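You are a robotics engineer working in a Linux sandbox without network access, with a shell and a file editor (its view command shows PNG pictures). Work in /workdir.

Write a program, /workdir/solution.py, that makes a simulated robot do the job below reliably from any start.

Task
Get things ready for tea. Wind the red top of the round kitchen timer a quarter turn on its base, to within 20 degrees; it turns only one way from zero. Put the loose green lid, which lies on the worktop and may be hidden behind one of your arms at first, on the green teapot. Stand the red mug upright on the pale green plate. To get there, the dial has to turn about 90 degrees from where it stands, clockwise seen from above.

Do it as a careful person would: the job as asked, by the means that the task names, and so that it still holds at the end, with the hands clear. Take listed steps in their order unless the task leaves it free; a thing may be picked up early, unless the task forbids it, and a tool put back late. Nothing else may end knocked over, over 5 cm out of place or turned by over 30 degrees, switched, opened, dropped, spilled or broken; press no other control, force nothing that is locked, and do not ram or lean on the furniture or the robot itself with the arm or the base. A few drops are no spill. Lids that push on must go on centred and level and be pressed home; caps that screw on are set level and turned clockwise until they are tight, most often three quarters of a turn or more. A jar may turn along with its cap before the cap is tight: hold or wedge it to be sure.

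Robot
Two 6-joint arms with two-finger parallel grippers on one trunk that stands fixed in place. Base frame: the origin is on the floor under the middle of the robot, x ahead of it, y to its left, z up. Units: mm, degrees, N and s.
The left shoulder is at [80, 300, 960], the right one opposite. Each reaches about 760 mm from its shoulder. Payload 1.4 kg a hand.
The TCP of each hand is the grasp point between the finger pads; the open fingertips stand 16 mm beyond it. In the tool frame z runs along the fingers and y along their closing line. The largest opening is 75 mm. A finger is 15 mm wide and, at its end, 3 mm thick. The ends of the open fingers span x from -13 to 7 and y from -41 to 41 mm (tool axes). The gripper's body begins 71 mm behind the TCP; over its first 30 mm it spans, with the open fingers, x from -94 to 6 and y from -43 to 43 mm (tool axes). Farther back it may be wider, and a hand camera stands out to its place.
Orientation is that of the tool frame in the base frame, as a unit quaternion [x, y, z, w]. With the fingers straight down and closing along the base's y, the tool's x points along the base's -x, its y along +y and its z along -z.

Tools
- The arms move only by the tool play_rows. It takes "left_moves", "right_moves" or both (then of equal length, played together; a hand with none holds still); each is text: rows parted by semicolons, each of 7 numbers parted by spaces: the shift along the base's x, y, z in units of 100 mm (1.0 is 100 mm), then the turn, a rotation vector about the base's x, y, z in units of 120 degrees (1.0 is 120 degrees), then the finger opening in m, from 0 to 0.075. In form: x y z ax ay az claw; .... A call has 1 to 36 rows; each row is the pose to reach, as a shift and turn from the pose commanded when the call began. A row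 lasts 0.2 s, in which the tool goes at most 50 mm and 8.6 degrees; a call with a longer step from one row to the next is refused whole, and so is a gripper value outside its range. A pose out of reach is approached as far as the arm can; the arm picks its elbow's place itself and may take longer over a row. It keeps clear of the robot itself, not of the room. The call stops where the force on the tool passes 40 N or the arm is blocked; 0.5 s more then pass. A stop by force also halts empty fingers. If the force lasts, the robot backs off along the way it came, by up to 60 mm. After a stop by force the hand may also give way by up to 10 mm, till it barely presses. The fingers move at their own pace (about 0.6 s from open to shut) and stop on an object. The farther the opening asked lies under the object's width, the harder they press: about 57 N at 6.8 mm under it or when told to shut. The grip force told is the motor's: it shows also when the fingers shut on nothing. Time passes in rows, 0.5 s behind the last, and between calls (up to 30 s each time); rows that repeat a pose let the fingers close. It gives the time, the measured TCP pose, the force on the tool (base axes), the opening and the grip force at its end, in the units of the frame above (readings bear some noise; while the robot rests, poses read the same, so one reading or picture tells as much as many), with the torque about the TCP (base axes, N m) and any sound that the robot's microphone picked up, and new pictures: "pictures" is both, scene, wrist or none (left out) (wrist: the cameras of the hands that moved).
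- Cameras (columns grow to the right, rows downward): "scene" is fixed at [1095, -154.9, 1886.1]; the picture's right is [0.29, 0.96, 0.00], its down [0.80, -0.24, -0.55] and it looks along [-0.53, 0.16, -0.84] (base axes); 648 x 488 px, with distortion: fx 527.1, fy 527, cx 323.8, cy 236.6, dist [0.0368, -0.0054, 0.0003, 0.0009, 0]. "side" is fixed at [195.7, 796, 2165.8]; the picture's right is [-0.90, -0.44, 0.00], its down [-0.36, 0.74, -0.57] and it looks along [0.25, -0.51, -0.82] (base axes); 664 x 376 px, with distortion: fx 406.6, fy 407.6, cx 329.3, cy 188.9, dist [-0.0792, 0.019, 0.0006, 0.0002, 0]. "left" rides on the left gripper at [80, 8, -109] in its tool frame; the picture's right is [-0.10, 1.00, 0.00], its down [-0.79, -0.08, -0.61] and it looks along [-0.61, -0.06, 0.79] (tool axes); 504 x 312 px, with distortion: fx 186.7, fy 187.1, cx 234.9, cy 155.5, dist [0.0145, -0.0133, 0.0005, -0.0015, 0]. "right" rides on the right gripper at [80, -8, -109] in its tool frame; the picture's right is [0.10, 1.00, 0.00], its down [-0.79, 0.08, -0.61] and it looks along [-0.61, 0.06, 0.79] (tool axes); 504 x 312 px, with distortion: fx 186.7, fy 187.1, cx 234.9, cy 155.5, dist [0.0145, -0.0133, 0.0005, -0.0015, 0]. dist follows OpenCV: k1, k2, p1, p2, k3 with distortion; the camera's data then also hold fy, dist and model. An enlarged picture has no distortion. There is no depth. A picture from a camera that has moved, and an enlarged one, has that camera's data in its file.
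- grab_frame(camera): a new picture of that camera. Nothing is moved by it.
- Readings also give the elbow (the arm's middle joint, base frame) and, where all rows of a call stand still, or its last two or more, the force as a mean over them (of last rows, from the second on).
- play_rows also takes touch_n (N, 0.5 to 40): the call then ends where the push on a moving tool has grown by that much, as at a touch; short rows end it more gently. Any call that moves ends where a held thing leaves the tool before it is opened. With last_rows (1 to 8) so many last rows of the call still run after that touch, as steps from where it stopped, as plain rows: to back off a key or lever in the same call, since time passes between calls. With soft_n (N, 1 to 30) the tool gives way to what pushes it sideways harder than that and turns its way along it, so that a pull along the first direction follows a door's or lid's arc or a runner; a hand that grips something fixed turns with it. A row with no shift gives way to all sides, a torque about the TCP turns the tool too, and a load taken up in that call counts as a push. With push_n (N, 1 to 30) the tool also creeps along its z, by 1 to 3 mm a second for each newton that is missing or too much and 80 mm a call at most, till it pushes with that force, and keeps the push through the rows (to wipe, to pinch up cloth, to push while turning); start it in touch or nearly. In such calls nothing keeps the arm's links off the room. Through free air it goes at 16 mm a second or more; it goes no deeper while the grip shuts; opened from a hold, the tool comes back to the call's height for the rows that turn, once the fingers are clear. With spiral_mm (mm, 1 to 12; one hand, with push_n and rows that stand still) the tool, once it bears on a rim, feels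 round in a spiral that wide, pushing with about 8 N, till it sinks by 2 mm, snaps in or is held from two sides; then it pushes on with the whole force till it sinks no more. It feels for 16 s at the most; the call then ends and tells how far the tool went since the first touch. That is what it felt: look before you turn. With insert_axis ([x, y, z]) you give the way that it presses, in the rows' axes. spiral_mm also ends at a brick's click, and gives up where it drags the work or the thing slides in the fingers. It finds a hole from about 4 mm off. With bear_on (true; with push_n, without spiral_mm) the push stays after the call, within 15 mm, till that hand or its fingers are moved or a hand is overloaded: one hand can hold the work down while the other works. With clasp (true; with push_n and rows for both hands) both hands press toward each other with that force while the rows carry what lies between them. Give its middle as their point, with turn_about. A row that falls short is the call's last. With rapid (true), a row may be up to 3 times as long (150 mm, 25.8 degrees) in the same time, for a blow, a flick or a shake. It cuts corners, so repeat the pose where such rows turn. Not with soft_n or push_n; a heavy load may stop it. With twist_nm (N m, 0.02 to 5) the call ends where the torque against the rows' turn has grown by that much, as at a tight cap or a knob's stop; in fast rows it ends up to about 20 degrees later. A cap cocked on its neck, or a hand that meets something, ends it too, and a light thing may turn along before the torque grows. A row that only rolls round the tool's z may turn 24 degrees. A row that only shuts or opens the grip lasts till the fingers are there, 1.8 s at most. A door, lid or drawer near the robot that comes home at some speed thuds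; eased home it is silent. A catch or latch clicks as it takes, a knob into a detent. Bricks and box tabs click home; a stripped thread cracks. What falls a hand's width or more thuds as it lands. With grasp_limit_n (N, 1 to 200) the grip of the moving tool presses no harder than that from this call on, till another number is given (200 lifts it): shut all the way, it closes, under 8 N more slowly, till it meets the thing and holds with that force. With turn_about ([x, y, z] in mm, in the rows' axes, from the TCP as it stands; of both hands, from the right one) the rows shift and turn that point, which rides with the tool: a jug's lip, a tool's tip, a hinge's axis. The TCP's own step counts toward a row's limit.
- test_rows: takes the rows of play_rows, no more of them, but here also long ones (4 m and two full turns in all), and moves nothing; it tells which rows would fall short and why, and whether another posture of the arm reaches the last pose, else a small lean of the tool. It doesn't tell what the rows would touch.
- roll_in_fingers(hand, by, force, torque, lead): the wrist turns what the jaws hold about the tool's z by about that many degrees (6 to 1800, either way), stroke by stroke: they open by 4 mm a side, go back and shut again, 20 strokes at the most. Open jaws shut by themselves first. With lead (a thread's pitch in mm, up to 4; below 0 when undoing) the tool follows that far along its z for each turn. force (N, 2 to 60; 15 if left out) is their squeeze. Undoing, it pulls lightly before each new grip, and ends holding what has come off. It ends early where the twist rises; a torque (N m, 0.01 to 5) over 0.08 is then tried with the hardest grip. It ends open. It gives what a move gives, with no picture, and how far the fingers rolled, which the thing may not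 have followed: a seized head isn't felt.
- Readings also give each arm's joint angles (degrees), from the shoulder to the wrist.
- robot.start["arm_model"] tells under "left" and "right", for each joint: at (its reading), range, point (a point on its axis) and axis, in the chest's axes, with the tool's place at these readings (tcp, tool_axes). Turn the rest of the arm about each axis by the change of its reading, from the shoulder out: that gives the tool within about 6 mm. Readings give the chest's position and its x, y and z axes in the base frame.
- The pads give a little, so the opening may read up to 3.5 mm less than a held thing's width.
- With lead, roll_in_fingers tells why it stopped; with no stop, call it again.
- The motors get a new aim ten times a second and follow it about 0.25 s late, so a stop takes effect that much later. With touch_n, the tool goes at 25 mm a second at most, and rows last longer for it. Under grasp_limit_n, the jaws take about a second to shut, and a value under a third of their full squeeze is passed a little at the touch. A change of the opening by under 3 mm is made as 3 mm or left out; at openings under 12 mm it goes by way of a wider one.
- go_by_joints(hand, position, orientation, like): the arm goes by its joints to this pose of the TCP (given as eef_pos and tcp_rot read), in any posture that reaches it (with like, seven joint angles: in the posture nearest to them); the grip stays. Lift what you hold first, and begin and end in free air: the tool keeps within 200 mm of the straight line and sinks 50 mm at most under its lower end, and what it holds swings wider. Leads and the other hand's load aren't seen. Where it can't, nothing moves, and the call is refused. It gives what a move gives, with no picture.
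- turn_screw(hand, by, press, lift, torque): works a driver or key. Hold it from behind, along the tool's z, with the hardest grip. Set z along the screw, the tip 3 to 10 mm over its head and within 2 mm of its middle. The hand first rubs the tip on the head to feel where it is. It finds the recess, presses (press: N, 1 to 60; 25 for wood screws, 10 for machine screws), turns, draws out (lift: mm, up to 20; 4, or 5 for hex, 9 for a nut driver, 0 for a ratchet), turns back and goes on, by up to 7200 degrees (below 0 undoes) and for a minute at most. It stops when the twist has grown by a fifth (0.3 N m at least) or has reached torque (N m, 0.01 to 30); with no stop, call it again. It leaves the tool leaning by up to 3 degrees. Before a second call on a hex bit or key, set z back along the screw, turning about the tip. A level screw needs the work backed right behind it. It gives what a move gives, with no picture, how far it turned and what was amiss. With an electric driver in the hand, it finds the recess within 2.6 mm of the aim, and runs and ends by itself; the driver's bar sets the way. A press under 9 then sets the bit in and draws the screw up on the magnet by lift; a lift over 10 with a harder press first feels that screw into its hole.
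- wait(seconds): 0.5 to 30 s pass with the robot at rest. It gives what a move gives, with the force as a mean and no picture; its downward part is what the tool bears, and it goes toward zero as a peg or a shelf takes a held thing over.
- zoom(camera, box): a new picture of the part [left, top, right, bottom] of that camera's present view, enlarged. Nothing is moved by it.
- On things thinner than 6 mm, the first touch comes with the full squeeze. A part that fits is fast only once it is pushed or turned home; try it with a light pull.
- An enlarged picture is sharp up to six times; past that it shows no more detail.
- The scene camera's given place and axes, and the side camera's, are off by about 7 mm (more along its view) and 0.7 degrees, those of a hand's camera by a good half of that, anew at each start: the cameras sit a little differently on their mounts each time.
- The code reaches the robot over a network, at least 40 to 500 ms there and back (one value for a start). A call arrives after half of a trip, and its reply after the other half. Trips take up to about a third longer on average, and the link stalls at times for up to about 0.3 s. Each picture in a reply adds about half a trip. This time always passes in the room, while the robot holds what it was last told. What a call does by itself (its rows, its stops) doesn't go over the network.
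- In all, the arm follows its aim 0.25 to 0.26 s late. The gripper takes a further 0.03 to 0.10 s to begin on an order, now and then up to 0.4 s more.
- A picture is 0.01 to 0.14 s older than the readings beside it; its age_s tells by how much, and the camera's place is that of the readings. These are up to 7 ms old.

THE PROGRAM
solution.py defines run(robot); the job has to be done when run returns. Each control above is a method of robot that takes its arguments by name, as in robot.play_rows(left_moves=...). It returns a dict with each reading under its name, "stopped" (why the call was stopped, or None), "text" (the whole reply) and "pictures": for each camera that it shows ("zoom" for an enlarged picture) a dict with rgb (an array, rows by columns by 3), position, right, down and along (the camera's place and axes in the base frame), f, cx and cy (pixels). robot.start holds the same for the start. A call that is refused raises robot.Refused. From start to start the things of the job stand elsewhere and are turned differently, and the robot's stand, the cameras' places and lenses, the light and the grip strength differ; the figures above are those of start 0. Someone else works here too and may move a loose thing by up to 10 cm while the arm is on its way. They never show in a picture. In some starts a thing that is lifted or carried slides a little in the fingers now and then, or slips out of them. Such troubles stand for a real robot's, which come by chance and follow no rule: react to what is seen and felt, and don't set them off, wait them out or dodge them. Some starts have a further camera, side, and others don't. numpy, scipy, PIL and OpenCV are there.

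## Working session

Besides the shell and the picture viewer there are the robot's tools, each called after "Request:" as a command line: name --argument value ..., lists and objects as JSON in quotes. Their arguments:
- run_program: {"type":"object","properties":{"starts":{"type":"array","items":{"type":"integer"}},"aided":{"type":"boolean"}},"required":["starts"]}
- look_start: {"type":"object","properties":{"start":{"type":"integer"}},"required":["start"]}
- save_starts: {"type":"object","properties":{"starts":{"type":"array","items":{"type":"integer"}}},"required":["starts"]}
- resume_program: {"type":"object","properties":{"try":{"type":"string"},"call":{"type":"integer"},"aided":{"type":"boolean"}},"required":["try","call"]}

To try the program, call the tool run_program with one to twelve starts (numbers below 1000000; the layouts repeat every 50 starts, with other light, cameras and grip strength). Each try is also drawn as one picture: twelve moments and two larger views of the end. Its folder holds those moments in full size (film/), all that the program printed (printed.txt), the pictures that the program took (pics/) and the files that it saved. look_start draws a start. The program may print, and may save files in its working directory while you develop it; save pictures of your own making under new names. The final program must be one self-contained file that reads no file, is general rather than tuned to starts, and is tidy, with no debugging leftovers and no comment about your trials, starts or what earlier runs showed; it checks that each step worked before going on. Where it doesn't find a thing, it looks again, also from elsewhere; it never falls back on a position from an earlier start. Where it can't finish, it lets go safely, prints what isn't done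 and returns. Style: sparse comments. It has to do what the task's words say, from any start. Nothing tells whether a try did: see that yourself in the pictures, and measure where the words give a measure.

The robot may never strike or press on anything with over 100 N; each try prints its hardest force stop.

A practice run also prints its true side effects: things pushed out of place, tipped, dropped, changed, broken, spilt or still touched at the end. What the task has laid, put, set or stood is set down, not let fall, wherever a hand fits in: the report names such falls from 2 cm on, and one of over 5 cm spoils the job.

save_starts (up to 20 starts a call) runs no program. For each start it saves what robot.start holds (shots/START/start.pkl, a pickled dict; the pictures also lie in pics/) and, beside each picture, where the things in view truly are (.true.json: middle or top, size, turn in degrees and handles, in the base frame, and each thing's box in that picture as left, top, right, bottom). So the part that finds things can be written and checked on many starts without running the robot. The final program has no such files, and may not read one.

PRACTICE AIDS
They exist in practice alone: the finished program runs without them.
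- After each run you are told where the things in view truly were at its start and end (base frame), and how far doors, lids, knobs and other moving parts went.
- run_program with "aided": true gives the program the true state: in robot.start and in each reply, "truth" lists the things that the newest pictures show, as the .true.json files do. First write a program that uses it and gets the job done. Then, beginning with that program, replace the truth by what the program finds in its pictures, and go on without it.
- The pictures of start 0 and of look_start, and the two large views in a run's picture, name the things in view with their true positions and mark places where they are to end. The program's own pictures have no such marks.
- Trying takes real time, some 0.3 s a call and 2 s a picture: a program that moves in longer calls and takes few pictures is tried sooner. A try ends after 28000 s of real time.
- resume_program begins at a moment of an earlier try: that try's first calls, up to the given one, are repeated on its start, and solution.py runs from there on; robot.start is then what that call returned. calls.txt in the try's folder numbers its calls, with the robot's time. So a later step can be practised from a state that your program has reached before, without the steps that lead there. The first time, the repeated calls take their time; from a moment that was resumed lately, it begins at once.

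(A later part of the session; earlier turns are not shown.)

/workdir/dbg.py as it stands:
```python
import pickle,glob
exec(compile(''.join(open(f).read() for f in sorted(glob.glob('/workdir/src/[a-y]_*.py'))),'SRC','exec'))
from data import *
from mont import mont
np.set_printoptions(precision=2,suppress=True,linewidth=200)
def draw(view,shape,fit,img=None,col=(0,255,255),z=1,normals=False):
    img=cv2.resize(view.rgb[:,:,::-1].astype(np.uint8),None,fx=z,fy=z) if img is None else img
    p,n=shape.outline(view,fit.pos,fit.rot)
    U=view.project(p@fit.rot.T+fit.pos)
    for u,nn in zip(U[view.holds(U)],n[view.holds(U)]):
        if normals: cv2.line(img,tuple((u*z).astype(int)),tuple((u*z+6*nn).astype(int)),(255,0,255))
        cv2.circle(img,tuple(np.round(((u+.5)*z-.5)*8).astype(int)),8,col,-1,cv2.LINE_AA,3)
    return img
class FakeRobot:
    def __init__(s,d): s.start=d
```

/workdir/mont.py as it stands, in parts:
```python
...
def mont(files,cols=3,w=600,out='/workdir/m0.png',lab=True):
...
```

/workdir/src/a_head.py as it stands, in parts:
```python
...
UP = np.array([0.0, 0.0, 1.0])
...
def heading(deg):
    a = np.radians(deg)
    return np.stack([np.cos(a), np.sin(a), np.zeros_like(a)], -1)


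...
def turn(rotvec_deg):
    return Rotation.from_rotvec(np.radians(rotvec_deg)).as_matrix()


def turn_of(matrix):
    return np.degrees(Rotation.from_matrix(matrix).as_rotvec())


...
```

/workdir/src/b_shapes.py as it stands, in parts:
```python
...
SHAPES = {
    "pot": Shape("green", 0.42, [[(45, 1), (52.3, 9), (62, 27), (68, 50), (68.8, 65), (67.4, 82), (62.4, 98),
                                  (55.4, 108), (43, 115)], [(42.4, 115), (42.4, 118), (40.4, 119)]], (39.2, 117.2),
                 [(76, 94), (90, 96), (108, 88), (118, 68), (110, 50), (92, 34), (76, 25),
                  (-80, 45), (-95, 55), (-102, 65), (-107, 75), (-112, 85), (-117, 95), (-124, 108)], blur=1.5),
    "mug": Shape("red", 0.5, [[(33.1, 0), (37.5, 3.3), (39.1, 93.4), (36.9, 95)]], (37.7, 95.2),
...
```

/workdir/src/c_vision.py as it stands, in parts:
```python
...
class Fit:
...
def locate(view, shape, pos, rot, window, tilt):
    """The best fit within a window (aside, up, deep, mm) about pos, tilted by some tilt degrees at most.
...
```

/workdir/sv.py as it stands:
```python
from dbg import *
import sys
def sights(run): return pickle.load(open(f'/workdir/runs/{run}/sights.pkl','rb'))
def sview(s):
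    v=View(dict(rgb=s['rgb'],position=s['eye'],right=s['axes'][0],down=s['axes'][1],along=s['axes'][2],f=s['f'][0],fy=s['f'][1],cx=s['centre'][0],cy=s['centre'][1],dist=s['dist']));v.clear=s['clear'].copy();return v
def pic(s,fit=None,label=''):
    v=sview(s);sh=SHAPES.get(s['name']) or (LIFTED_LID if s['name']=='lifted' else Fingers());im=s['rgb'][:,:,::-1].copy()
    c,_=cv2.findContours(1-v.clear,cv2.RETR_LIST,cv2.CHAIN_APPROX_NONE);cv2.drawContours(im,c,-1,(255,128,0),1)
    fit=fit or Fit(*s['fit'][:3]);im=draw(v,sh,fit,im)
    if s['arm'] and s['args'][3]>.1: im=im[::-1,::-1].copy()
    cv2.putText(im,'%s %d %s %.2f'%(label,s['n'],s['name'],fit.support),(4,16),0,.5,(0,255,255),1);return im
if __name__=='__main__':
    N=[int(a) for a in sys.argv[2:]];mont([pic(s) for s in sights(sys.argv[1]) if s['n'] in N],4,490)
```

```bash
cd /workdir && sed -n '/plan_take/,/SITS lid/p' runs/033_start22/trace.txt | grep -vE 'learn' | cut -c1-190 | head -130
```

```text
 42  61.1 plan_take ['right', 44.0, -5.8, 0.0]
 43  63.4   grip 44.0 -> 43.9 0.1
 44  66.8   play l 13 by [-140.7  187.2  117.4] err [-0.  -0.4 -0.6] q [  0. -40. 114.  51.  90.  -0.] F [0.5 0.9 0.7]  
 45  70.3   play r 11 by [263.9 -51.2 -96.6] err [-0.8  0.8  0.6] q [-6. 22. 78. 36. 90. -0.] F [-3.2  0.9 -1.8]  
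 47  70.3   see lid wrist off [ 1.5 12.4  8.5] tilt [ 1.6 -3.4] sup 1.00 score 0.92 
 49  72.5   see lid wrist off [-0.1  0.   0. ] tilt [ 1.6 -3.3] sup 1.00 score 0.93 
 50  74.3   play r 4 by [ 36.7   5.3 -42.2] err [-0.5  0.3 -2.5] q [-5. 29. 79. 26. 90.  2.] F [-3.  -0.6  1.1]  
 51  74.3   see lid wrist off [-0.2  2.1 -0.1] tilt [ 0.4 -0.9] sup 0.95 score 0.86 
 52  78.4   play r 5 by [ -0.4   1.5 -29.6] err [-0.2 -0.4 -0.8] q [-5. 29. 86. 19. 91.  3.] F [-2.1 -0.5 -1.3] W 
 53  78.4   see lid wrist off [ 0.7 -0.6  0.6] tilt [ 0.  -0.2] sup 0.67 score 0.70 
 54  81.2   grip 0.0 -> 18.8 26.5
 54  81.2 plan_slide [0.0, 0.0, 0.0]
 55  82.9   play r 5 by [-0.  0. 30.] err [ 0.4 -1.  -5.1] q [-5. 29. 81. 24. 90.  3.] F [-5.   0.8 -4.6]  0.8
 56  82.9   see lifted wrist off [-0.4 -0.3  1.8] tilt [0.4 0.7] sup 0.78 score 0.76 
 56  82.9   hold [25.9  0.7 28.7] tilt 1.1 to seat [  33.9 -222.1  -82.4] | true [  30.8 -218.1  -83.5] 0
 56  82.9 plan_put [17.9]
      !! 57 play_rows stopped in row 20 (right hand): the held thing left the tool; the commanded pose is now the measured one {} [('left_gripper_width', 74.9), ('right_gripper_width', 0.0)]
 57  88.4 RECOVER Trouble the right arm stopped: stopped in row 20 (right hand): the held thing left the tool; the commanded pose is now the measured one
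 58  89.5   grip 44.0 -> 44.2 0.1
 60  95.0   play r 12 by [-260.3 -172.4   20.8] err [0.2 0.2 1.5] q [ -0. -40. 113.  52.  90.   0.] F [ 0.9 -1.   4. ]  
 62  95.0   see lid far off [ 0.4 -0.7  0.7] tilt [ 0. -0.] sup 0.24 score 0.48 
 62  95.0 confirm scene lid [ 775. -120.  900.] None | true [ 572. -129. 1011.] yaw 167.0 tilt 18
 63  95.0   see lid far off [ 0.6  0.1 -0.4] tilt [-0. -0.] sup 0.31 score 0.45 
 63  95.0 confirm scene lid [ 515. -335.  900.] None | true [ 572. -129. 1011.] yaw 167.0 tilt 18
 64  95.0   see lid far off [-15.4  18.5  -1.5] tilt [-0.  0.] sup 0.08 score 0.16 
 64  95.0 confirm scene lid [ 575. -135.  900.] None | true [ 572. -129. 1011.] yaw 167.0 tilt 18
 64  95.0 plan_take ['right', 44.0, 17.9, 0.0]
 65 102.2   play r 11 by [224.2 164.3  -4.3] err [0.  0.1 0.2] q [20. 22. 58. 53. 91.  4.] F [2.2 0.2 0.7]  
 67 102.2   see lid wrist off [10.2 -5.8 -0.6] tilt [-4.3 -1.7] sup 0.42 score 0.47 
 69 104.5   see lid wrist off [ 1.1  1.  -0.5] tilt [-2.4 -1.3] sup 0.36 score 0.45 
 70 107.9   play r 4 by [ 48.8   9.4 -25. ] err [-0.3 -0.1 -0.7] q [19. 34. 45. 54. 91.  4.] F [-7.3 -1.1 -4.1]  
 71 107.9   see lid wrist off [-41.7 -16.6  15.2] tilt [-1.1 -1.5] sup 0.38 score 0.66 
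 73 109.7   see lid wrist off [-8.9 -8.3  6.3] tilt [ 0.9 -4.2] sup 0.49 score 0.54 
 75 111.5   see lid wrist off [0.6 0.2 0.1] tilt [ 0.2 -0.6] sup 0.40 score 0.53 
 75 111.5 RECOVER Outdated the lid keeps moving
 75 111.5 plan_take ['right', 44.0, 26.9, 0.0]
 76 118.6   play r 11 by [-85.6 -43.2  12.6] err [-1.2 -0.  -1.7] q [15. 10. 77. 48. 82. -6.] F [-3.2  0.7 -1.2]  
 78 118.6   see lid wrist off [46.9 19.9  2.5] tilt [-6.2 -1.2] sup 0.61 score 0.54 
 80 120.9   see lid wrist off [-10.8  -9.3   3.3] tilt [-12.3   1. ] sup 0.68 score 0.62 
 82 122.7   see lid wrist off [13.6 10.6 -4.5] tilt [-6.3 -2.2] sup 0.58 score 0.53 
 84 124.5   see lid wrist off [-13.7 -10.8   4.6] tilt [-12.3   1. ] sup 0.70 score 0.62 
 86 126.2   see lid wrist off [15.  11.9 -5.2] tilt [-5.8 -2.1] sup 0.62 score 0.53 
 88 128.0   see lid wrist off [-0.   0.1 -0.1] tilt [-5.8 -2.4] sup 0.61 score 0.53 
 88 128.0 RECOVER Outdated the lid keeps moving
 88 128.0 plan_take ['right', 44.0, 17.9, 0.0]
 89 132.6   play r 5 by [48.1 31.7 13.2] err [-0.5 -0.8 -0.7] q [19. 24. 55. 54. 91.  3.] F [ 0.6 -0.1  0.4]  
 91 132.6   see lid wrist off [ 0.8 -0.1 -1.4] tilt [-1.7  0.6] sup 0.36 score 0.46 
 92 136.4   play r 4 by [ 39.7  13.8 -24.6] err [-0.2 -0.3 -0.7] q [19. 34. 45. 54. 91.  3.] F [-6.2 -2.8 -3.7]  
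 93 136.4   see lid wrist off [ 1.3 -1.8 -0.1] tilt [-1.9 -1.5] sup 0.39 score 0.46 
 94 142.0   play r 5 by [  0.8  -0.7 -31.4] err [-0.2  0.   1.3] q [19. 30. 59. 44. 90.  3.] F [-2.  -0.6 -1. ] W 
 95 142.0   see lid wrist off [-2.8 -2.3  3. ] tilt [-1.4 -1.2] sup 0.46 score 0.34 
      TRUTH moved teapot lid [571.0, -129.0, 1031.0] [570.0, -127.0, 1031.0] 168.0 11
 96 144.4   grip 0.0 -> 19.1 25.9
 96 144.4 plan_slide [0.0, 0.0, 0.0]
 97 147.2   play r 5 by [-0. -0. 30.] err [ 0.8  0.3 -0.8] q [19. 34. 47. 52. 91.  3.] F [-5.8 -2.2 -4.4]  0.8
 98 147.2   see lifted wrist off [-12.5  -5.2   5.7] tilt [-4.6  7.9] sup 0.69 score 0.67 
 98 147.2   hold [32.9 -1.2 18.7] tilt 9.0 to seat [-12.   -4.7  34.8] | true [-2.2 -2.1 30.5] 9
 98 147.2 RECOVER Trouble the lid can't be set on its place as it is held
100 159.5   play r 5 by [-19.   -6.2  40. ] err [-0.7 -0.6  3.6] q [19. 34. 36. 62. 91.  3.] F [-3.5 -0.8 -1.9]  0.8
101 159.5 plan_put [17.9]
103 172.1   play r 7 by [ 26.8   8.4 -49.2] err [-1.5  0.1  1.8] q [19. 24. 68. 32. 91.  5.] F [-5. -2. -5.]  0.8
105 172.1   see lifted wrist off [-0.5 -0.1 -0.1] tilt [-0.1  0.7] sup 0.76 score 0.59 
105 172.1   hold [33.3 -1.1 18.4] tilt 0.6 to seat [-1.9 -0.  29.7] | true [ 4.8  2.9 26.5] 1
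106 172.1   see pot wrist off [-5.  -0.   2.1] tilt [0.7 0. ] sup 0.63 score 0.71 
106 172.1   look: to seat [ 2.7  1.6 28.4] | true [ 4.8  2.9 26.5] 1 sup 0.97
107 176.9   play r 2 by [-3.  -1.8 -6.4] err [-0.2 -0.4 -0.8] q [19. 22. 72. 29. 91.  5.] F [-2.6  0.  -2.3] W 0.8
108 176.9   see lifted wrist off [-0.4 -0.1  0. ] tilt [0.  0.1] sup 0.77 score 0.64 
108 176.9   hold [33.5 -1.1 18. ] tilt 0.3 to seat [-0.7 -0.5 21.3] | true [ 1.8 -0.1 19.5] 1
109 176.9   see pot wrist off [-1.4  1.3  1.1] tilt [0.3 0.2] sup 0.59 score 0.55 
109 176.9   look: to seat [ 0.1 -1.1 20.8] | true [ 1.8 -0.1 19.5] 1 sup 0.97
110 181.1   play r 11 by [ -0.2   1.  -21.7] err [ 0.3 -1.2  1.9] q [19. 22. 78. 24. 91.  5.] F [-7.  -2.3 -1.3]  0.8
111 182.2   play r 2 by [0. 0. 0.] err [ 0.1 -0.3  0.9] q [19. 21. 78. 23. 91.  5.] F [-0.6 -0.3 -0.2]  
112 183.3   grip 44.0 -> 43.9 0.0
113 184.9   play r 4 by [-0. -0. 32.] err [-0.  -0.3 -1.9] q [19. 23. 69. 31. 91.  5.] F [-5.7 -1.8 -2.2]  
114 184.9   see lid wrist off [ 1.6 -0.5  0.8] tilt [ 0.5 -0.8] sup 0.65 score 0.43 
114 184.9   see lid wrist off [-1.2 -0.5 -3. ] tilt [0.4 4.8] sup 0.65 score 0.39 
114 184.9   see lid wrist off [ 2.  -4.4 -3.4] tilt [-6.3 -0.9] sup 0.64 score 0.43 
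114 184.9   see lid wrist off [ 5.5 -0.5 -3.3] tilt [ 0.5 -7.6] sup 0.64 score 0.43 
114 184.9   see lid wrist off [ 1.6  3.3 -3.1] tilt [ 7.3 -1. ] sup 0.63 score 0.42 
114 184.9 SITS lid True | true [ 1.8 -1.1  0.5] 0
114 184.9 plan_take ['left', 36.0, -11.5, -1.0]
115 189.1   grip 44.0 -> 44.2 0.1
116 192.9   play r 14 by [-278.5 -174.4   28.1] err [0.5 1.  1.4] q [  0. -40. 114.  51.  90.  -0.] F [-1.4  1.2  0.8]  
117 197.2   play l 10 by [233.1 -79.5 -34.8] err [0.2 0.4 0.6] q [ 9. 25. 57. 60. 88.  0.] F [ 4.5 -0.2  3.6]  
119 197.2   see mug wrist off [-6.2 -4.2  2.3] tilt [ 0.2 -0. ] sup 0.88 score 0.85 
120 200.1   play l 5 by [ 52.4 -16.2 -46.4] err [ 0.6  0.8 -0.5] q [ 9. 37. 49. 55. 88.  0.] F [-13.1   2.   -5.8]  
121 200.1   see mug wrist off [ 0.1 -1.   0.1] tilt [0.1 0.1] sup 0.84 score 0.83 
122 205.1   play l 6 by [ -0.2  -1.9 -41.5] err [-0.7 -0.2  0.3] q [10. 35. 63. 44. 88.  1.] F [-2.8  0.8 -0.8] W 
123 205.1   see mug wrist off [ 0.   1.  -0.3] tilt [ 0.1 -0.2] sup 0.88 score 0.87 
124 207.4   grip 0.0 -> 6.6 49.4
124 207.4 plan_slide [0.0, 0.0, 0.0]
125 209.4   play l 5 by [-0.  0. 30.] err [-0.6 -1.  -0.4] q [10. 37. 52. 53. 88.  1.] F [-7.3  2.3 -7.1]  3.0
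126 209.4   see mug wrist off [ 0.6  1.3 -0.5] tilt [ 0.1 -0.2] sup 0.96 score 0.90 
126 209.4   hold [49.8 36.5 66.3] tilt 0.2 to seat [ 102.8 -251.6   19.9] | true [  97.  -247.7   19.5] 0
126 209.4 plan_put [23.9]
127 214.5   play l 19 by [-80.9 254.9   8. ] err [-0.7 -2.8 -1.6] q [-20.  20.  76.  46.  91.   5.] F [-2.9 -1.5 -4.4]  3.0
129 214.5   see mug wrist off [-0.2 -0.6 -0.1] tilt [-0.1  0.3] sup 0.90 score 0.84 
129 214.5   hold [50.2 36.  66.1] tilt 0.8 to seat [-0.7 -4.1 26. ] | true [-5.8 -0.6 23.5] 1
130 214.5   see plate wrist off [ 4.6 -1.7  1.5] tilt [0.2 0.1] sup 1.00 score 1.00 
130 214.5   look: to seat [-5.4 -2.3 24.5] | true [-5.8 -0.6 23.5] 1 sup 1.00
131 218.7   play l 2 by [ 5.   1.5 -2.8] err [-0.4 -1.4 -2. ] q [-20.  21.  76.  45.  91.   6.] F [ 3.6  0.8 -2. ] W 3.0
132 221.8   play l 2 by [0.4 1.4 2. ] err [ 0.5 -1.9 -0.5] q [-19.  21.  76.  45.  91.   6.] F [-3.1 -1.9 -5.1] W 3.3
133 221.8   see mug wrist off [0.  0.1 0. ] tilt [-0.1 -0.1] sup 0.88 score 0.83 
133 221.8   hold [50.1 36.1 66.1] tilt 0.8 to seat [ 0.8 -2.8 21.1] | true [ 0.2 -0.6 20.5] 1
134 221.8   see plate wrist off [ 0.4 -0.5  0. ] tilt [0.3 0.4] sup 1.00 score 1.00 
134 221.8   look: to seat [ 0.2 -2.3 21.1] | true [ 0.2 -0.6 20.5] 1 sup 1.00
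135 225.4   play l 11 by [  0.1   1.1 -22.6] err [-0.1 -1.3 -2.4] q [-19.  21.  82.  40.  91.   6.] F [-4.1 -0.6 -0.3]  3.3
136 226.6   play l 2 by [0. 0. 0.] err [0.2 0.2 0.5] q [-19.  21.  81.  40.  91.   6.] F [ 1.6 -0.1  1.2]  
137 227.7   grip 44.0 -> 44.6 0.0
138 229.5   play l 5 by [-0. -0. 42.] err [-0.5 -0.  -2.8] q [-19.  22.  71.  50.  91.   6.] F [-7.8 -2.1 -5.4]  
139 229.5   see mug wrist off [-0.4 -1.2 -2.3] tilt [0.6 0.2] sup 0.77 score 0.70 
139 229.5   see mug wrist off [-4.2 -1.2 -6.3] tilt [0.6 7.1] sup 0.76 score 0.70 
139 229.5   see mug wrist off [-0.4 -5.2 -6.3] tilt [-6.4  0.2] sup 0.76 score 0.70 
139 229.5   see mug wrist off [ 3.5 -1.3 -6.4] tilt [ 0.5 -6.8] sup 0.76 score 0.70 
139 229.5   see mug wrist off [-0.4  2.6 -6.4] tilt [7.4 0.2] sup 0.73 score 0.70 
139 229.5 SITS mug True | true [ 0.2  0.4 -2.5] 0
140 233.6   play l 13 by [-208.1 -154.3   76.5] err [-1.  -0.2  0.7] q [ -0. -40. 114.  51.  90.  -0.] F [0.  1.  1.4]  
140 233.6 END timer [447. 109. 900.] yaw -116.0 tilt 0 lid [ 575. -126. 1009.] yaw 168.0 tilt 0 pot [ 573.2 -124.9  899.5] yaw -105.0 tilt 0 mug [497.2 487.4 906.5] yaw 34.0 tilt 0 plate [49
```

```bash
cd /workdir && grep -vE 'play|see |learn' runs/033_start37/trace.txt | cut -c1-200 | tail -n +8
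```

```text
 12   8.8 plan_stroke ['left', 49.0, 17.8, 51.5]
 27  47.2 DIAL 0 zero 298 unchecked 0 marks [0. 0. 0.] | true 0.0 base 28.0
 28  50.9   grip 0.0 -> 60.8 19.6
 30  60.2   grip 75.0 -> 74.9 0.0
 33  62.0 DIAL 50 zero 248 unchecked 0 marks [0. 1.] | true 50.2 base 27.0
 33  62.0 plan_stroke ['left', 46.0, 17.8, 53.0]
 44  85.9 DIAL 50 zero 248 unchecked 0 marks [0. 0. 0.] | true 47.8 base 27.0
 45  89.5   grip 0.0 -> 61.1 19.5
 47  99.8   grip 75.0 -> 74.9 0.1
 50 101.7 DIAL 100 zero 197 unchecked 0 marks [0. 1.] | true 99.7 base 27.0
 50 101.7 plan_take ['right', 46.0, -5.0, 0.0]
 51 104.9   grip 44.0 -> 44.2 0.1
      TRUTH moved teapot lid [668.0, -344.0, 920.0] [625.0, -304.0, 920.0] 105.0 0
 63 123.7 confirm scene lid [ 682.2 -354.7  900. ] None | true [ 625. -304.  900.] yaw 105.0 tilt 0
 63 123.7 RECOVER Outdated the lid keeps moving
 63 123.7 plan_take ['right', 44.0, 9.2, 0.0]
 71 141.9   grip 0.0 -> 18.9 30.3
 71 141.9 plan_slide [0.0, 0.0, 0.0]
 73 143.9   hold [26.8  0.7 30.2] tilt 0.7 to seat [  47.9 -133.8  -82.8] | true [  45.8 -140.2  -83.5] 1
 73 143.9 plan_put [13.4]
 74 147.4 RECOVER Trouble the right arm stopped: stopped in row 5 (right hand): the held thing left the tool; the commanded pose is now the measured one
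 75 149.2   grip 44.0 -> 44.2 0.1
 79 153.6 confirm scene lid [ 600. -300.  900.] (array([ 13. , -11.3,   0. ]), np.float64(0.0), np.float64(0.0)) | true [ 588. -287.  900.] yaw 112.0 tilt 0
 79 153.6 plan_take ['right', 44.0, 10.2, 0.0]
 89 176.0   grip 0.0 -> 18.6 29.7
 89 176.0 plan_slide [0.0, 0.0, 0.0]
 91 178.2   hold [28.   0.  29.6] tilt 1.2 to seat [  10.7 -126.7  -83.4] | true [   9.8 -124.2  -84.5] 0
 91 178.2 plan_put [13.4]
 94 184.7   hold [28.5  0.2 28.6] tilt 0.5 to seat [-0.6 -1.5 30.2] | true [-1.2 -0.2 28.5] 1
 95 184.7   look: to seat [-1.8 -0.8 29.6] | true [-1.2 -0.2 28.5] 1 sup 0.94
 99 198.1   hold [28.6 -0.1 27.2] tilt 0.8 to seat [-0.3 -0.9 19.2] | true [ 1.8  0.8 16.5] 0
100 198.1   look: to seat [-0.4 -0.1 18.5] | true [ 1.8  0.8 16.5] 0 sup 0.98
103 206.4   grip 44.0 -> 43.8 0.0
105 208.9 SITS lid True | true [1.8 0.8 0.5] 0
105 208.9 plan_take ['left', 33.0, -7.2, 1.0]
106 213.1   grip 44.0 -> 44.2 0.0
      TRUTH moved mug [566.0, 235.0, 947.0] [565.0, 236.0, 948.0] -161.0 1
115 236.7   grip 0.0 -> 6.4 47.4
115 236.7 plan_slide [0.0, 0.0, 0.0]
117 239.4   hold [ 53.7 -34.7  84.3] tilt 1.7 to seat [  20.4 -239.9    2. ] | true [  19.8 -241.1    1.5] 2
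117 239.4 plan_put [-6.9]
122 251.7   grip 44.0 -> 44.2 0.0
123 259.8 RECOVER Trouble the mug slides in the fingers
126 272.3 plan_take ['left', 33.0, -11.9, -1.0]
129 278.4 RECOVER Outdated the mug keeps moving
129 278.4 plan_take ['left', 33.0, -1.9, 1.0]
141 308.7   grip 0.0 -> 6.7 47.7
141 308.7 plan_slide [0.0, 0.0, 0.0]
143 311.4   hold [ 47.4 -36.9  68.5] tilt 0.4 to seat [  22.5 -241.1   21.9] | true [  21.5 -239.5   21.5] 0
143 311.4 plan_put [23.7]
144 314.4 RECOVER Trouble the left arm stopped: stopped in row 6 (left hand): the held thing left the tool; the commanded pose is now the measured one
145 316.0   grip 44.0 -> 44.5 0.0
149 322.8 confirm scene mug [605. 280. 900.] (array([  8.4, -10.3,   0.5]), np.float64(215.0), np.float64(0.6)) | true [599.2 292.4 899.5] yaw -143.0 tilt 0
149 322.8 plan_stroke ['left', 46.0, -7.2, 25.8]
150 326.8   grip 75.0 -> 74.9 0.1
161 347.4 DIAL 76 zero 221 unchecked 0 marks [0. 0. 0. 1.] | true 75.1 base 27.0
162 351.2   grip 0.0 -> 61.1 19.8
164 359.1   grip 75.0 -> 74.9 0.1
167 360.9 DIAL 100 zero 197 unchecked 0 marks [0.  0.9] | true 98.9 base 26.0
167 360.9 plan_take ['left', 33.0, 13.1, 1.0]
168 365.7   grip 44.0 -> 44.2 0.1
      TRUTH moved mug [584.0, 281.0, 947.0] [583.0, 282.0, 949.0] -145.0 2
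176 386.1   grip 0.0 -> 6.1 47.7
176 386.1 plan_slide [0.0, 0.0, 0.0]
178 388.9   hold [ 44.7 -39.2  67.8] tilt 1.6 to seat [  31.5 -193.6   21.2] | true [  29.6 -191.1   20.5] 2
178 388.9 plan_put [33.7]
181 393.9   hold [ 43.9 -39.5  68.2] tilt 1.4 to seat [ 0.7  1.7 30.5] | true [-2.3  4.  29.5] 1
182 393.9   look: to seat [-3.9  3.4 31.1] | true [-2.3  4.  29.5] 1 sup 0.91
186 407.6   hold [ 44.4 -39.4  67.9] tilt 1.1 to seat [-3.4  0.8 14.8] | true [-0.3  3.  13.5] 1
187 407.6   look: to seat [-3.4  1.  14.5] | true [-0.3  3.  13.5] 1 sup 0.87
190 417.4   grip 44.0 -> 44.2 0.2
192 423.2 SITS mug True | true [-0.3  3.  -2.5] 0
194 434.4 END timer [588.  89. 900.] yaw 26.0 tilt 0 lid [ 580. -162. 1009.] yaw 116.0 tilt 0 pot [ 578.2 -162.8  899.5] yaw 157.0 tilt 0 mug [567.7 487.  906.5] yaw -128.0 tilt 0 plate [568. 484. 900
```

```bash
cd /workdir && python sv.py 033_start22 67 71 75 78 80 91 93 95 98 105 106 114
```

```text
(no output)
```

View /workdir/m0.png

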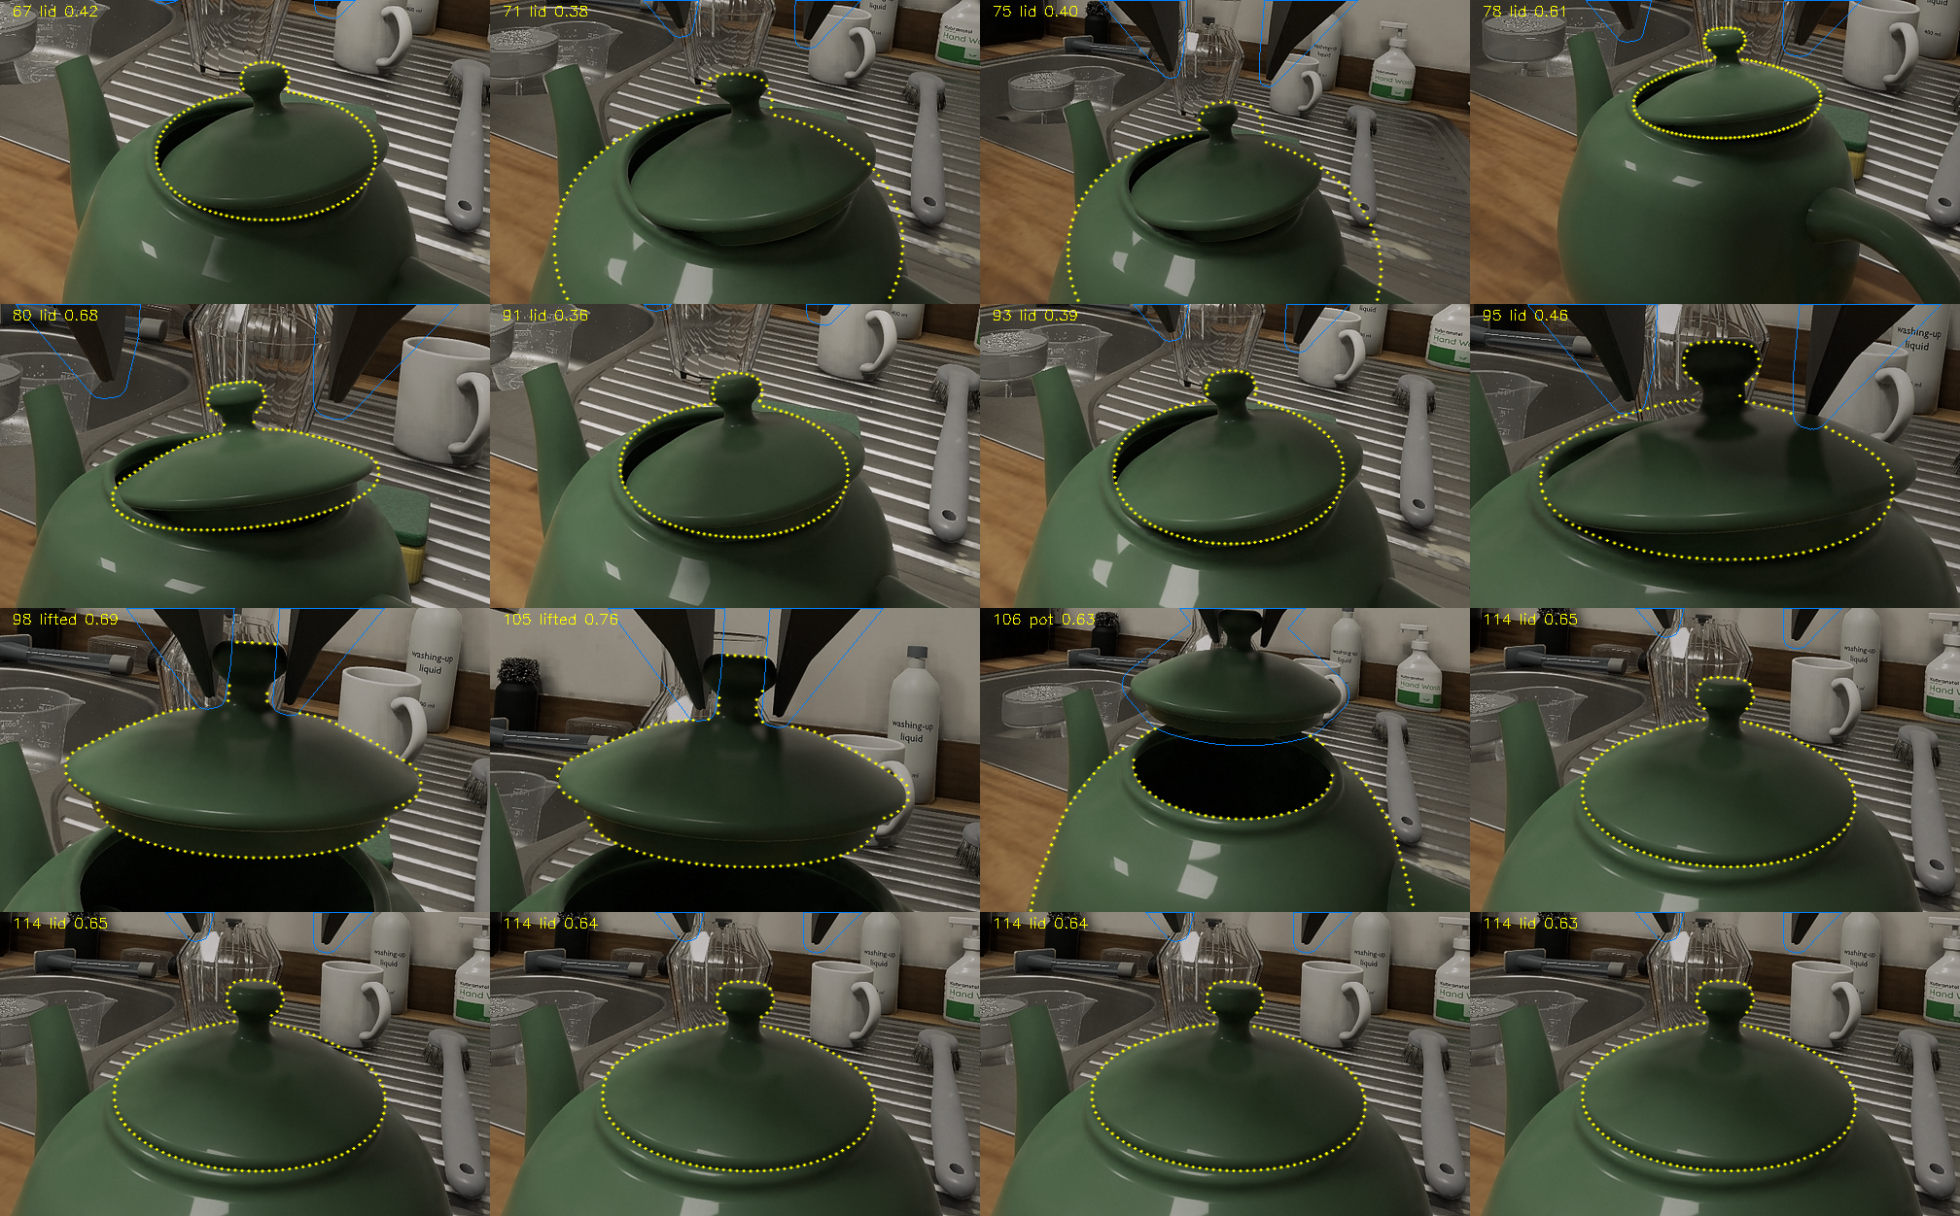

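```bash
cd /workdir && cat > t48.py <<'E'
from sv import *
import time
def cocked(view,shape,pos,window,leans):
    fits=[]
    for lean,a in [(0,0)]+list(itertools.product(leans,range(0,360,60))):
        rot=turn(lean*heading(a));p=pos+shape.middle-rot@shape.middle+2*UP*(lean>0)
        fits.append(locate(view,shape,p,rot,window,5.0))
    return sorted(fits,key=Fit.worth)[::-1]
S=[s for s in sights('033_start22') if s['name']=='lid' and 66<s['n']<96];ims=[]
for s in S:
    v=sview(s);t=time.time();pos=np.array([573.9,-134.1,1009])+(0 if s['n']>70 else 0)
    F=cocked(v,SHAPES['lid'],pos,(15,9,18),(16,))
    print(s['n'],' | '.join('%s t%s %.2f %.2f'%((f.pos+f.rot@[0,0,36]-pos-[0,0,36]).round(),turn_of(f.rot)[:2].round(),f.support,f.score) for f in F[:3]),'%.1f'%(time.time()-t))
    ims.append(pic(s,F[0]))
mont(ims[:16],4,490)
E
python t48.py
```

```text
67 [ 5. -5.  1.] t[-16.   6.] 0.61 0.49 | [ 2. -6.  4.] t[-17.   4.] 0.56 0.51 | [ 5. -4.  1.] t[-6. -2.] 0.58 0.46 1.0
69 [ 5. -5.  1.] t[-16.   6.] 0.63 0.49 | [ 2. -6.  4.] t[-17.   4.] 0.56 0.52 | [11. -4. -4.] t[-14.  -2.] 0.56 0.48 1.0
71 [-7. -4.  4.] t[-16.   5.] 0.66 0.50 | [-7. -4.  5.] t[-17.   5.] 0.66 0.47 | [ 6. -3. -5.] t[-12. -12.] 0.44 0.39 1.1
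73 [-6. -4.  4.] t[-16.   5.] 0.65 0.51 | [-7. -4.  4.] t[-16.   5.] 0.59 0.48 | [-0. -2. -1.] t[-2. -2.] 0.41 0.43 1.1
75 [-5. -3.  2.] t[-16.   6.] 0.71 0.53 | [-6. -4.  4.] t[-16.   5.] 0.69 0.52 | [ 6.  2. -5.] t[0. 6.] 0.36 0.54 1.1
78 [-6. -2.  3.] t[-15.   5.] 0.75 0.81 | [-8. -3.  4.] t[-16.   6.] 0.73 0.79 | [ 1. -0. -1.] t[-10.  -2.] 0.64 0.63 1.1
80 [-6. -2.  3.] t[-15.   5.] 0.77 0.76 | [-7. -3.  3.] t[-15.   5.] 0.74 0.76 | [-3. -1.  1.] t[-7. -2.] 0.61 0.55 1.1
82 [-7. -3.  3.] t[-15.   5.] 0.75 0.77 | [-8. -3.  3.] t[-15.   5.] 0.73 0.76 | [ 1. -0. -2.] t[-10.  -2.] 0.60 0.63 1.0
84 [-5. -2.  3.] t[-15.   5.] 0.79 0.76 | [-10.  -4.   5.] t[-16.   6.] 0.77 0.78 | [-3. -1.  2.] t[-6. -2.] 0.61 0.54 1.0
86 [-5. -1.  2.] t[-15.   5.] 0.77 0.77 | [-9. -4.  4.] t[-16.   6.] 0.73 0.79 | [ 0. -0. -1.] t[-10.  -2.] 0.64 0.64 0.9
88 [-5. -2.  2.] t[-15.   5.] 0.78 0.76 | [-7. -3.  3.] t[-16.   6.] 0.74 0.79 | [-4. -2.  0.] t[-11.  -1.] 0.67 0.66 0.9
91 [-7. -1.  3.] t[-16.   6.] 0.65 0.49 | [-5. -0.  2.] t[-6. -3.] 0.59 0.45 | [ 2.  0. -4.] t[-14.  -5.] 0.50 0.44 0.9
93 [-8. -3.  5.] t[-16.   5.] 0.66 0.50 | [-8. -3.  5.] t[-16.   5.] 0.66 0.49 | [-1. -1. -0.] t[-2. -2.] 0.42 0.46 1.0
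95 [-6. -2.  4.] t[-10.   4.] 0.70 0.43 | [-8. -3.  5.] t[-11.   5.] 0.71 0.42 | [-8. -3.  5.] t[-11.   5.] 0.66 0.45 1.1
```

View /workdir/m0.png

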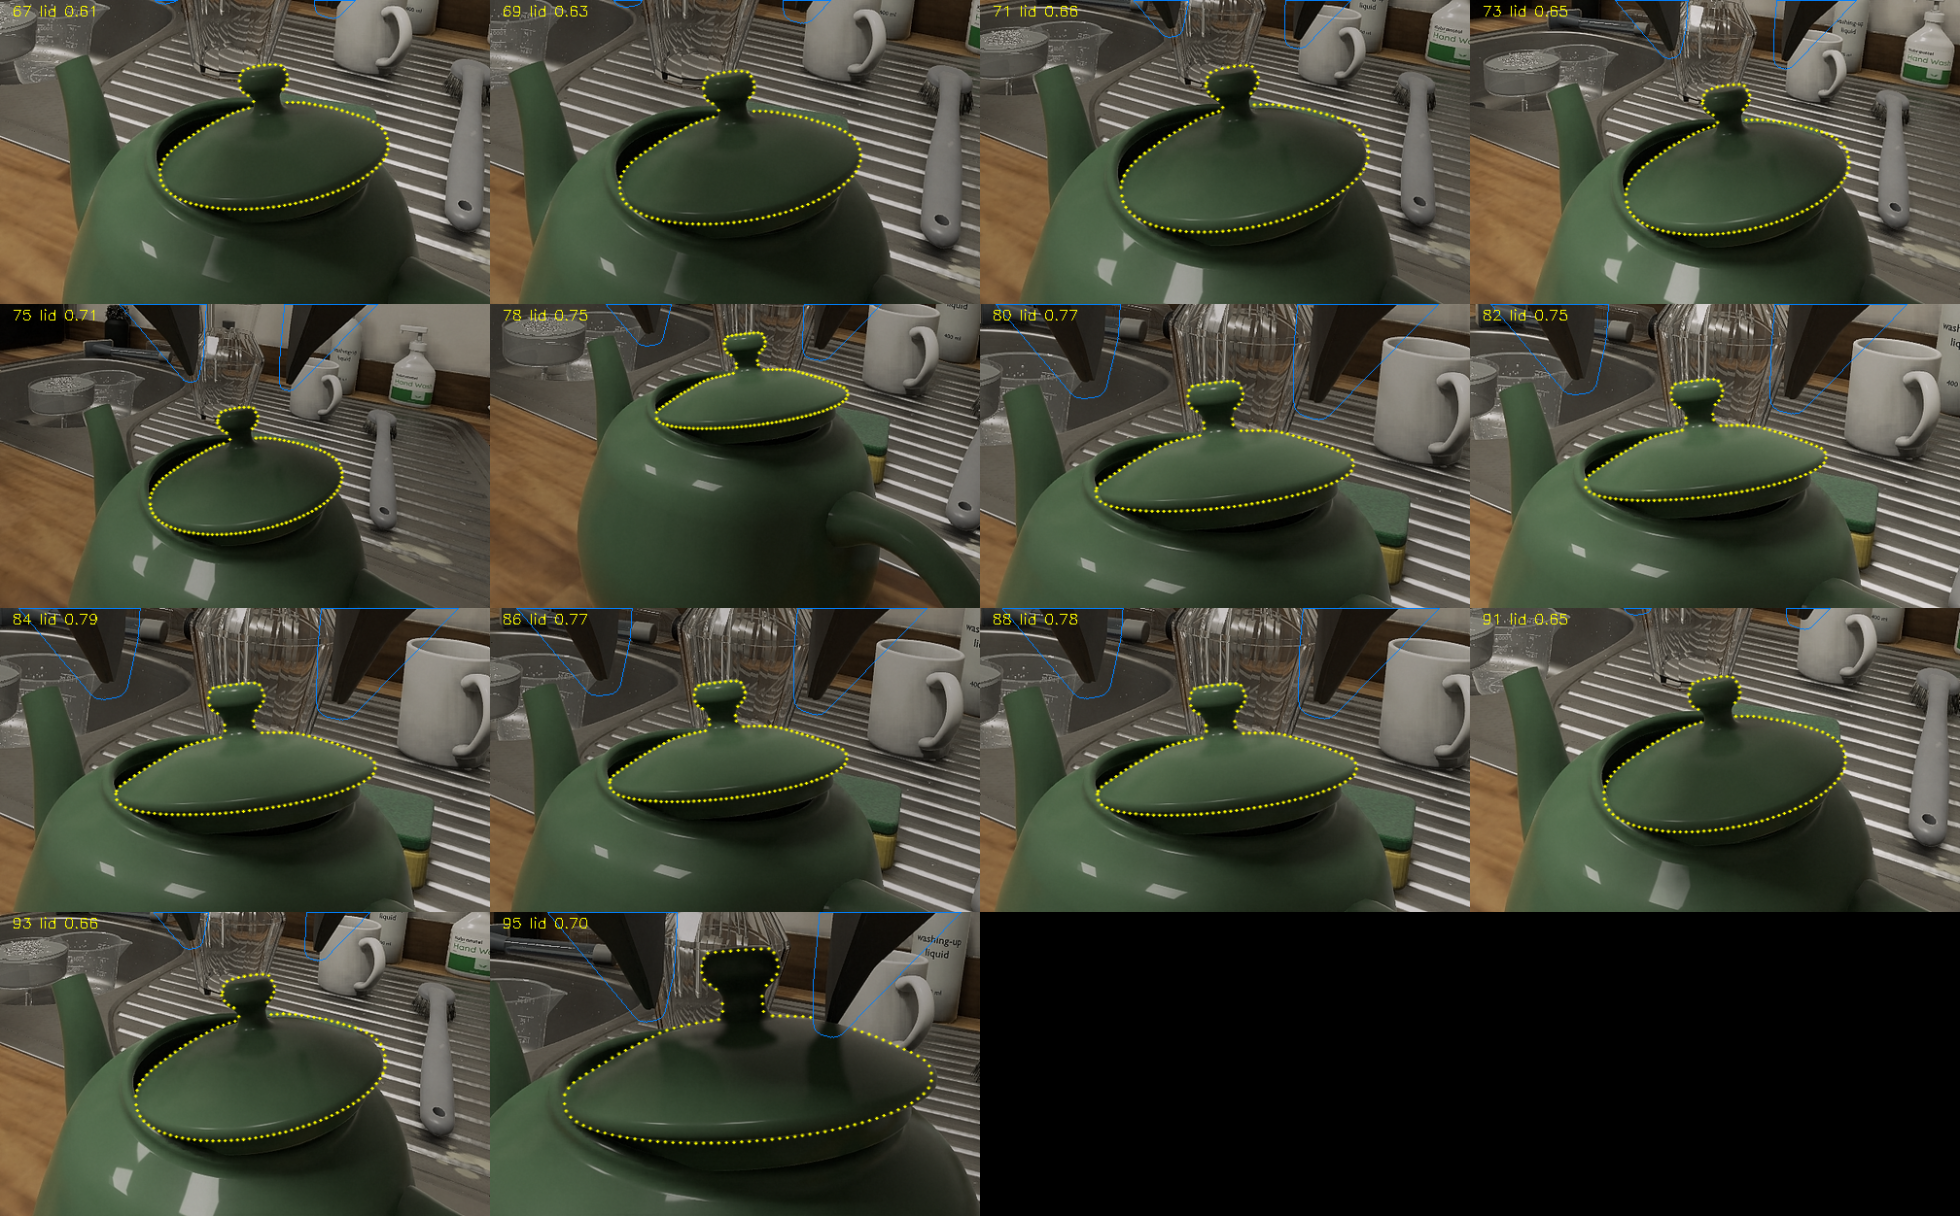

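```bash
cd /workdir && sed -n '/^105 .*plan_take/,/^123 /p;/^167 .*plan_take/,/^181 /p' runs/033_start37/trace.txt | cut -c1-190; grep -c 'TRUTH moved mug' runs/03[0-3]*/trace.txt | grep -v ':0'
```

```text
105 208.9 plan_take ['left', 33.0, -7.2, 1.0]
106 213.1   grip 44.0 -> 44.2 0.0
107 218.4   play r 13 by [-274.4 -138.1   25.7] err [ 0.5 -0.7  1.2] q [ -0. -40. 113.  52.  90.  -0.] F [0.1 0.7 1.4]  
108 223.3   play l 10 by [244.4 -16.1 -58.3] err [-1.   0.8  2.7] q [ 2. 33. 47. 68. 88. -5.] F [-5.2  0.3 -4.1]  
110 223.3   see mug wrist off [ 0.3 -2.6  0.6] tilt [-0.1  0.3] sup 0.79 score 0.81 
110 223.3   learn l [-0.1 -0.  -0.5 -0.  -1.2  1.1 15.4 -7.6 -0.4] 
111 227.6   play l 4 by [ 41.4  -8.3 -38.1] err [-0.9  0.4 -0. ] q [ 3. 43. 38. 67. 89. -5.] F [-12.8   0.5  -4.9]  
112 227.6   see mug wrist off [0.8 0.2 1.1] tilt [0.1 0.3] sup 0.79 score 0.78 
112 227.6   learn l [-0.1  0.1 -0.5 -0.2 -1.2  1.  14.1 -7.7 -1.6] 
113 233.7   play l 6 by [  2.1  -0.3 -41. ] err [ 0.8 -0.9 -1.2] q [ 3. 39. 54. 54. 89. -4.] F [ 0.4  0.4 -1.2] W 
114 233.7   see mug wrist off [ 0.5  0.4 -0.3] tilt [0.  0.3] sup 0.81 score 0.84 
      TRUTH moved mug [566.0, 235.0, 947.0] [565.0, 236.0, 948.0] -161.0 1
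115 236.7   grip 0.0 -> 6.4 47.4
115 236.7 plan_slide [0.0, 0.0, 0.0]
116 239.4   play l 5 by [-0.  0. 30.] err [1.3 0.8 0.9] q [ 3. 43. 41. 64. 89. -5.] F [-13.1   1.2  -9.1]  3.0
117 239.4   see mug wrist off [  2.4   0.7 -19.7] tilt [1.3 0.4] sup 0.83 score 0.77 
117 239.4   hold [ 53.7 -34.7  84.3] tilt 1.7 to seat [  20.4 -239.9    2. ] | true [  19.8 -241.1    1.5] 2
117 239.4 plan_put [-6.9]
118 243.3   play l 7 by [-1.9  2.9 16. ] err [-0.6 -0.5  2.2] q [ 2. 44. 36. 68. 89. -3.] F [ 2.9 -0.9  0. ]  3.0
120 248.5   play l 12 by [  0.6   0.5 -31.2] err [0.5 0.3 0.3] q [ 2. 40. 50. 57. 89. -3.] F [0.2 0.  1.1]  3.0
121 250.0   play l 2 by [0. 0. 0.] err [ 0.2 -1.   0.2] q [ 2. 40. 50. 57. 89. -3.] F [-9.6  1.3 -5.1]  
122 251.7   grip 44.0 -> 44.2 0.0
123 259.8   play l 5 by [-0.  0. 42.] err [ 0.9 -0.3 -2.6] q [ 2. 50. 21. 76. 89. -3.] F [6.4 0.2 1.2]  
167 360.9 plan_take ['left', 33.0, 13.1, 1.0]
168 365.7   grip 44.0 -> 44.2 0.1
169 370.4   play l 13 by [-37.  229.5  69.5] err [ 0.7 -1.2 -0.6] q [-1. 35. 43. 70. 94.  4.] F [ 1.5 -0.6  0.3]  
171 370.4   see mug wrist off [1.7 1.  1.1] tilt [ 0.2 -0. ] sup 0.84 score 0.83 
171 370.4   learn l [-0.2  0.1 -1.   0.1 -1.2  1.  15.5 -9.8 -1.3] 
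172 375.6   play l 4 by [ 40.5   7.1 -34.3] err [-0.7 -0.9  1.2] q [-1. 47. 31. 71. 97.  9.] F [-0.3 -0.7  2.1]  
173 375.6   see mug wrist off [ 1.3 -0.1  0.2] tilt [ 0.5 -0. ] sup 0.83 score 0.80 
173 375.6   learn l [-0.2  0.2 -1.   0.1 -1.2  1.  14.3 -9.3 -1.4] 
174 382.8   play l 6 by [  1.9   0.3 -43. ] err [-1.  -0.4  0.7] q [-1. 40. 52. 56. 98.  9.] F [-0.7 -0.8 -0.2] W 
175 382.8   see mug wrist off [ 0.9 -0.9 -0.3] tilt [0.2 0.1] sup 0.82 score 0.84 
      TRUTH moved mug [584.0, 281.0, 947.0] [583.0, 282.0, 949.0] -145.0 2
176 386.1   grip 0.0 -> 6.1 47.7
176 386.1 plan_slide [0.0, 0.0, 0.0]
177 388.9   play l 5 by [-0. -0. 30.] err [-0.6  0.9 -0.3] q [-1. 44. 38. 66. 98.  9.] F [-1.4  1.  -3.7]  3.0
178 388.9   see mug wrist off [ 0.7 -2.4  0.7] tilt [-1.6 -1. ] sup 0.89 score 0.87 
178 388.9   hold [ 44.7 -39.2  67.8] tilt 1.6 to seat [  31.5 -193.6   21.2] | true [  29.6 -191.1   20.5] 2
178 388.9 plan_put [33.7]
179 393.9   play l 16 by [-41.7 187.1   8.6] err [0.1 0.4 2.2] q [-21.  46.  32.  69.  98.   4.] F [-5.6 -3.  -5.6]  3.0
181 393.9   see mug wrist off [1.  0.2 0.1] tilt [-0.1 -0.1] sup 0.85 score 0.83 
runs/030_start10/trace.txt:1
runs/030_start11/trace.txt:2
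runs/030_start12/trace.txt:1
runs/030_start13/trace.txt:1
runs/030_start27/trace.txt:1
runs/030_start6/trace.txt:2
runs/030_start9/trace.txt:1
runs/032_start24/trace.txt:1
runs/032_start26/trace.txt:1
runs/032_start30/trace.txt:1
runs/032_start33/trace.txt:3
runs/033_start28/trace.txt:1
runs/033_start34/trace.txt:1
runs/033_start37/trace.txt:2
runs/033_start38/trace.txt:1
runs/033_start39/trace.txt:2
```

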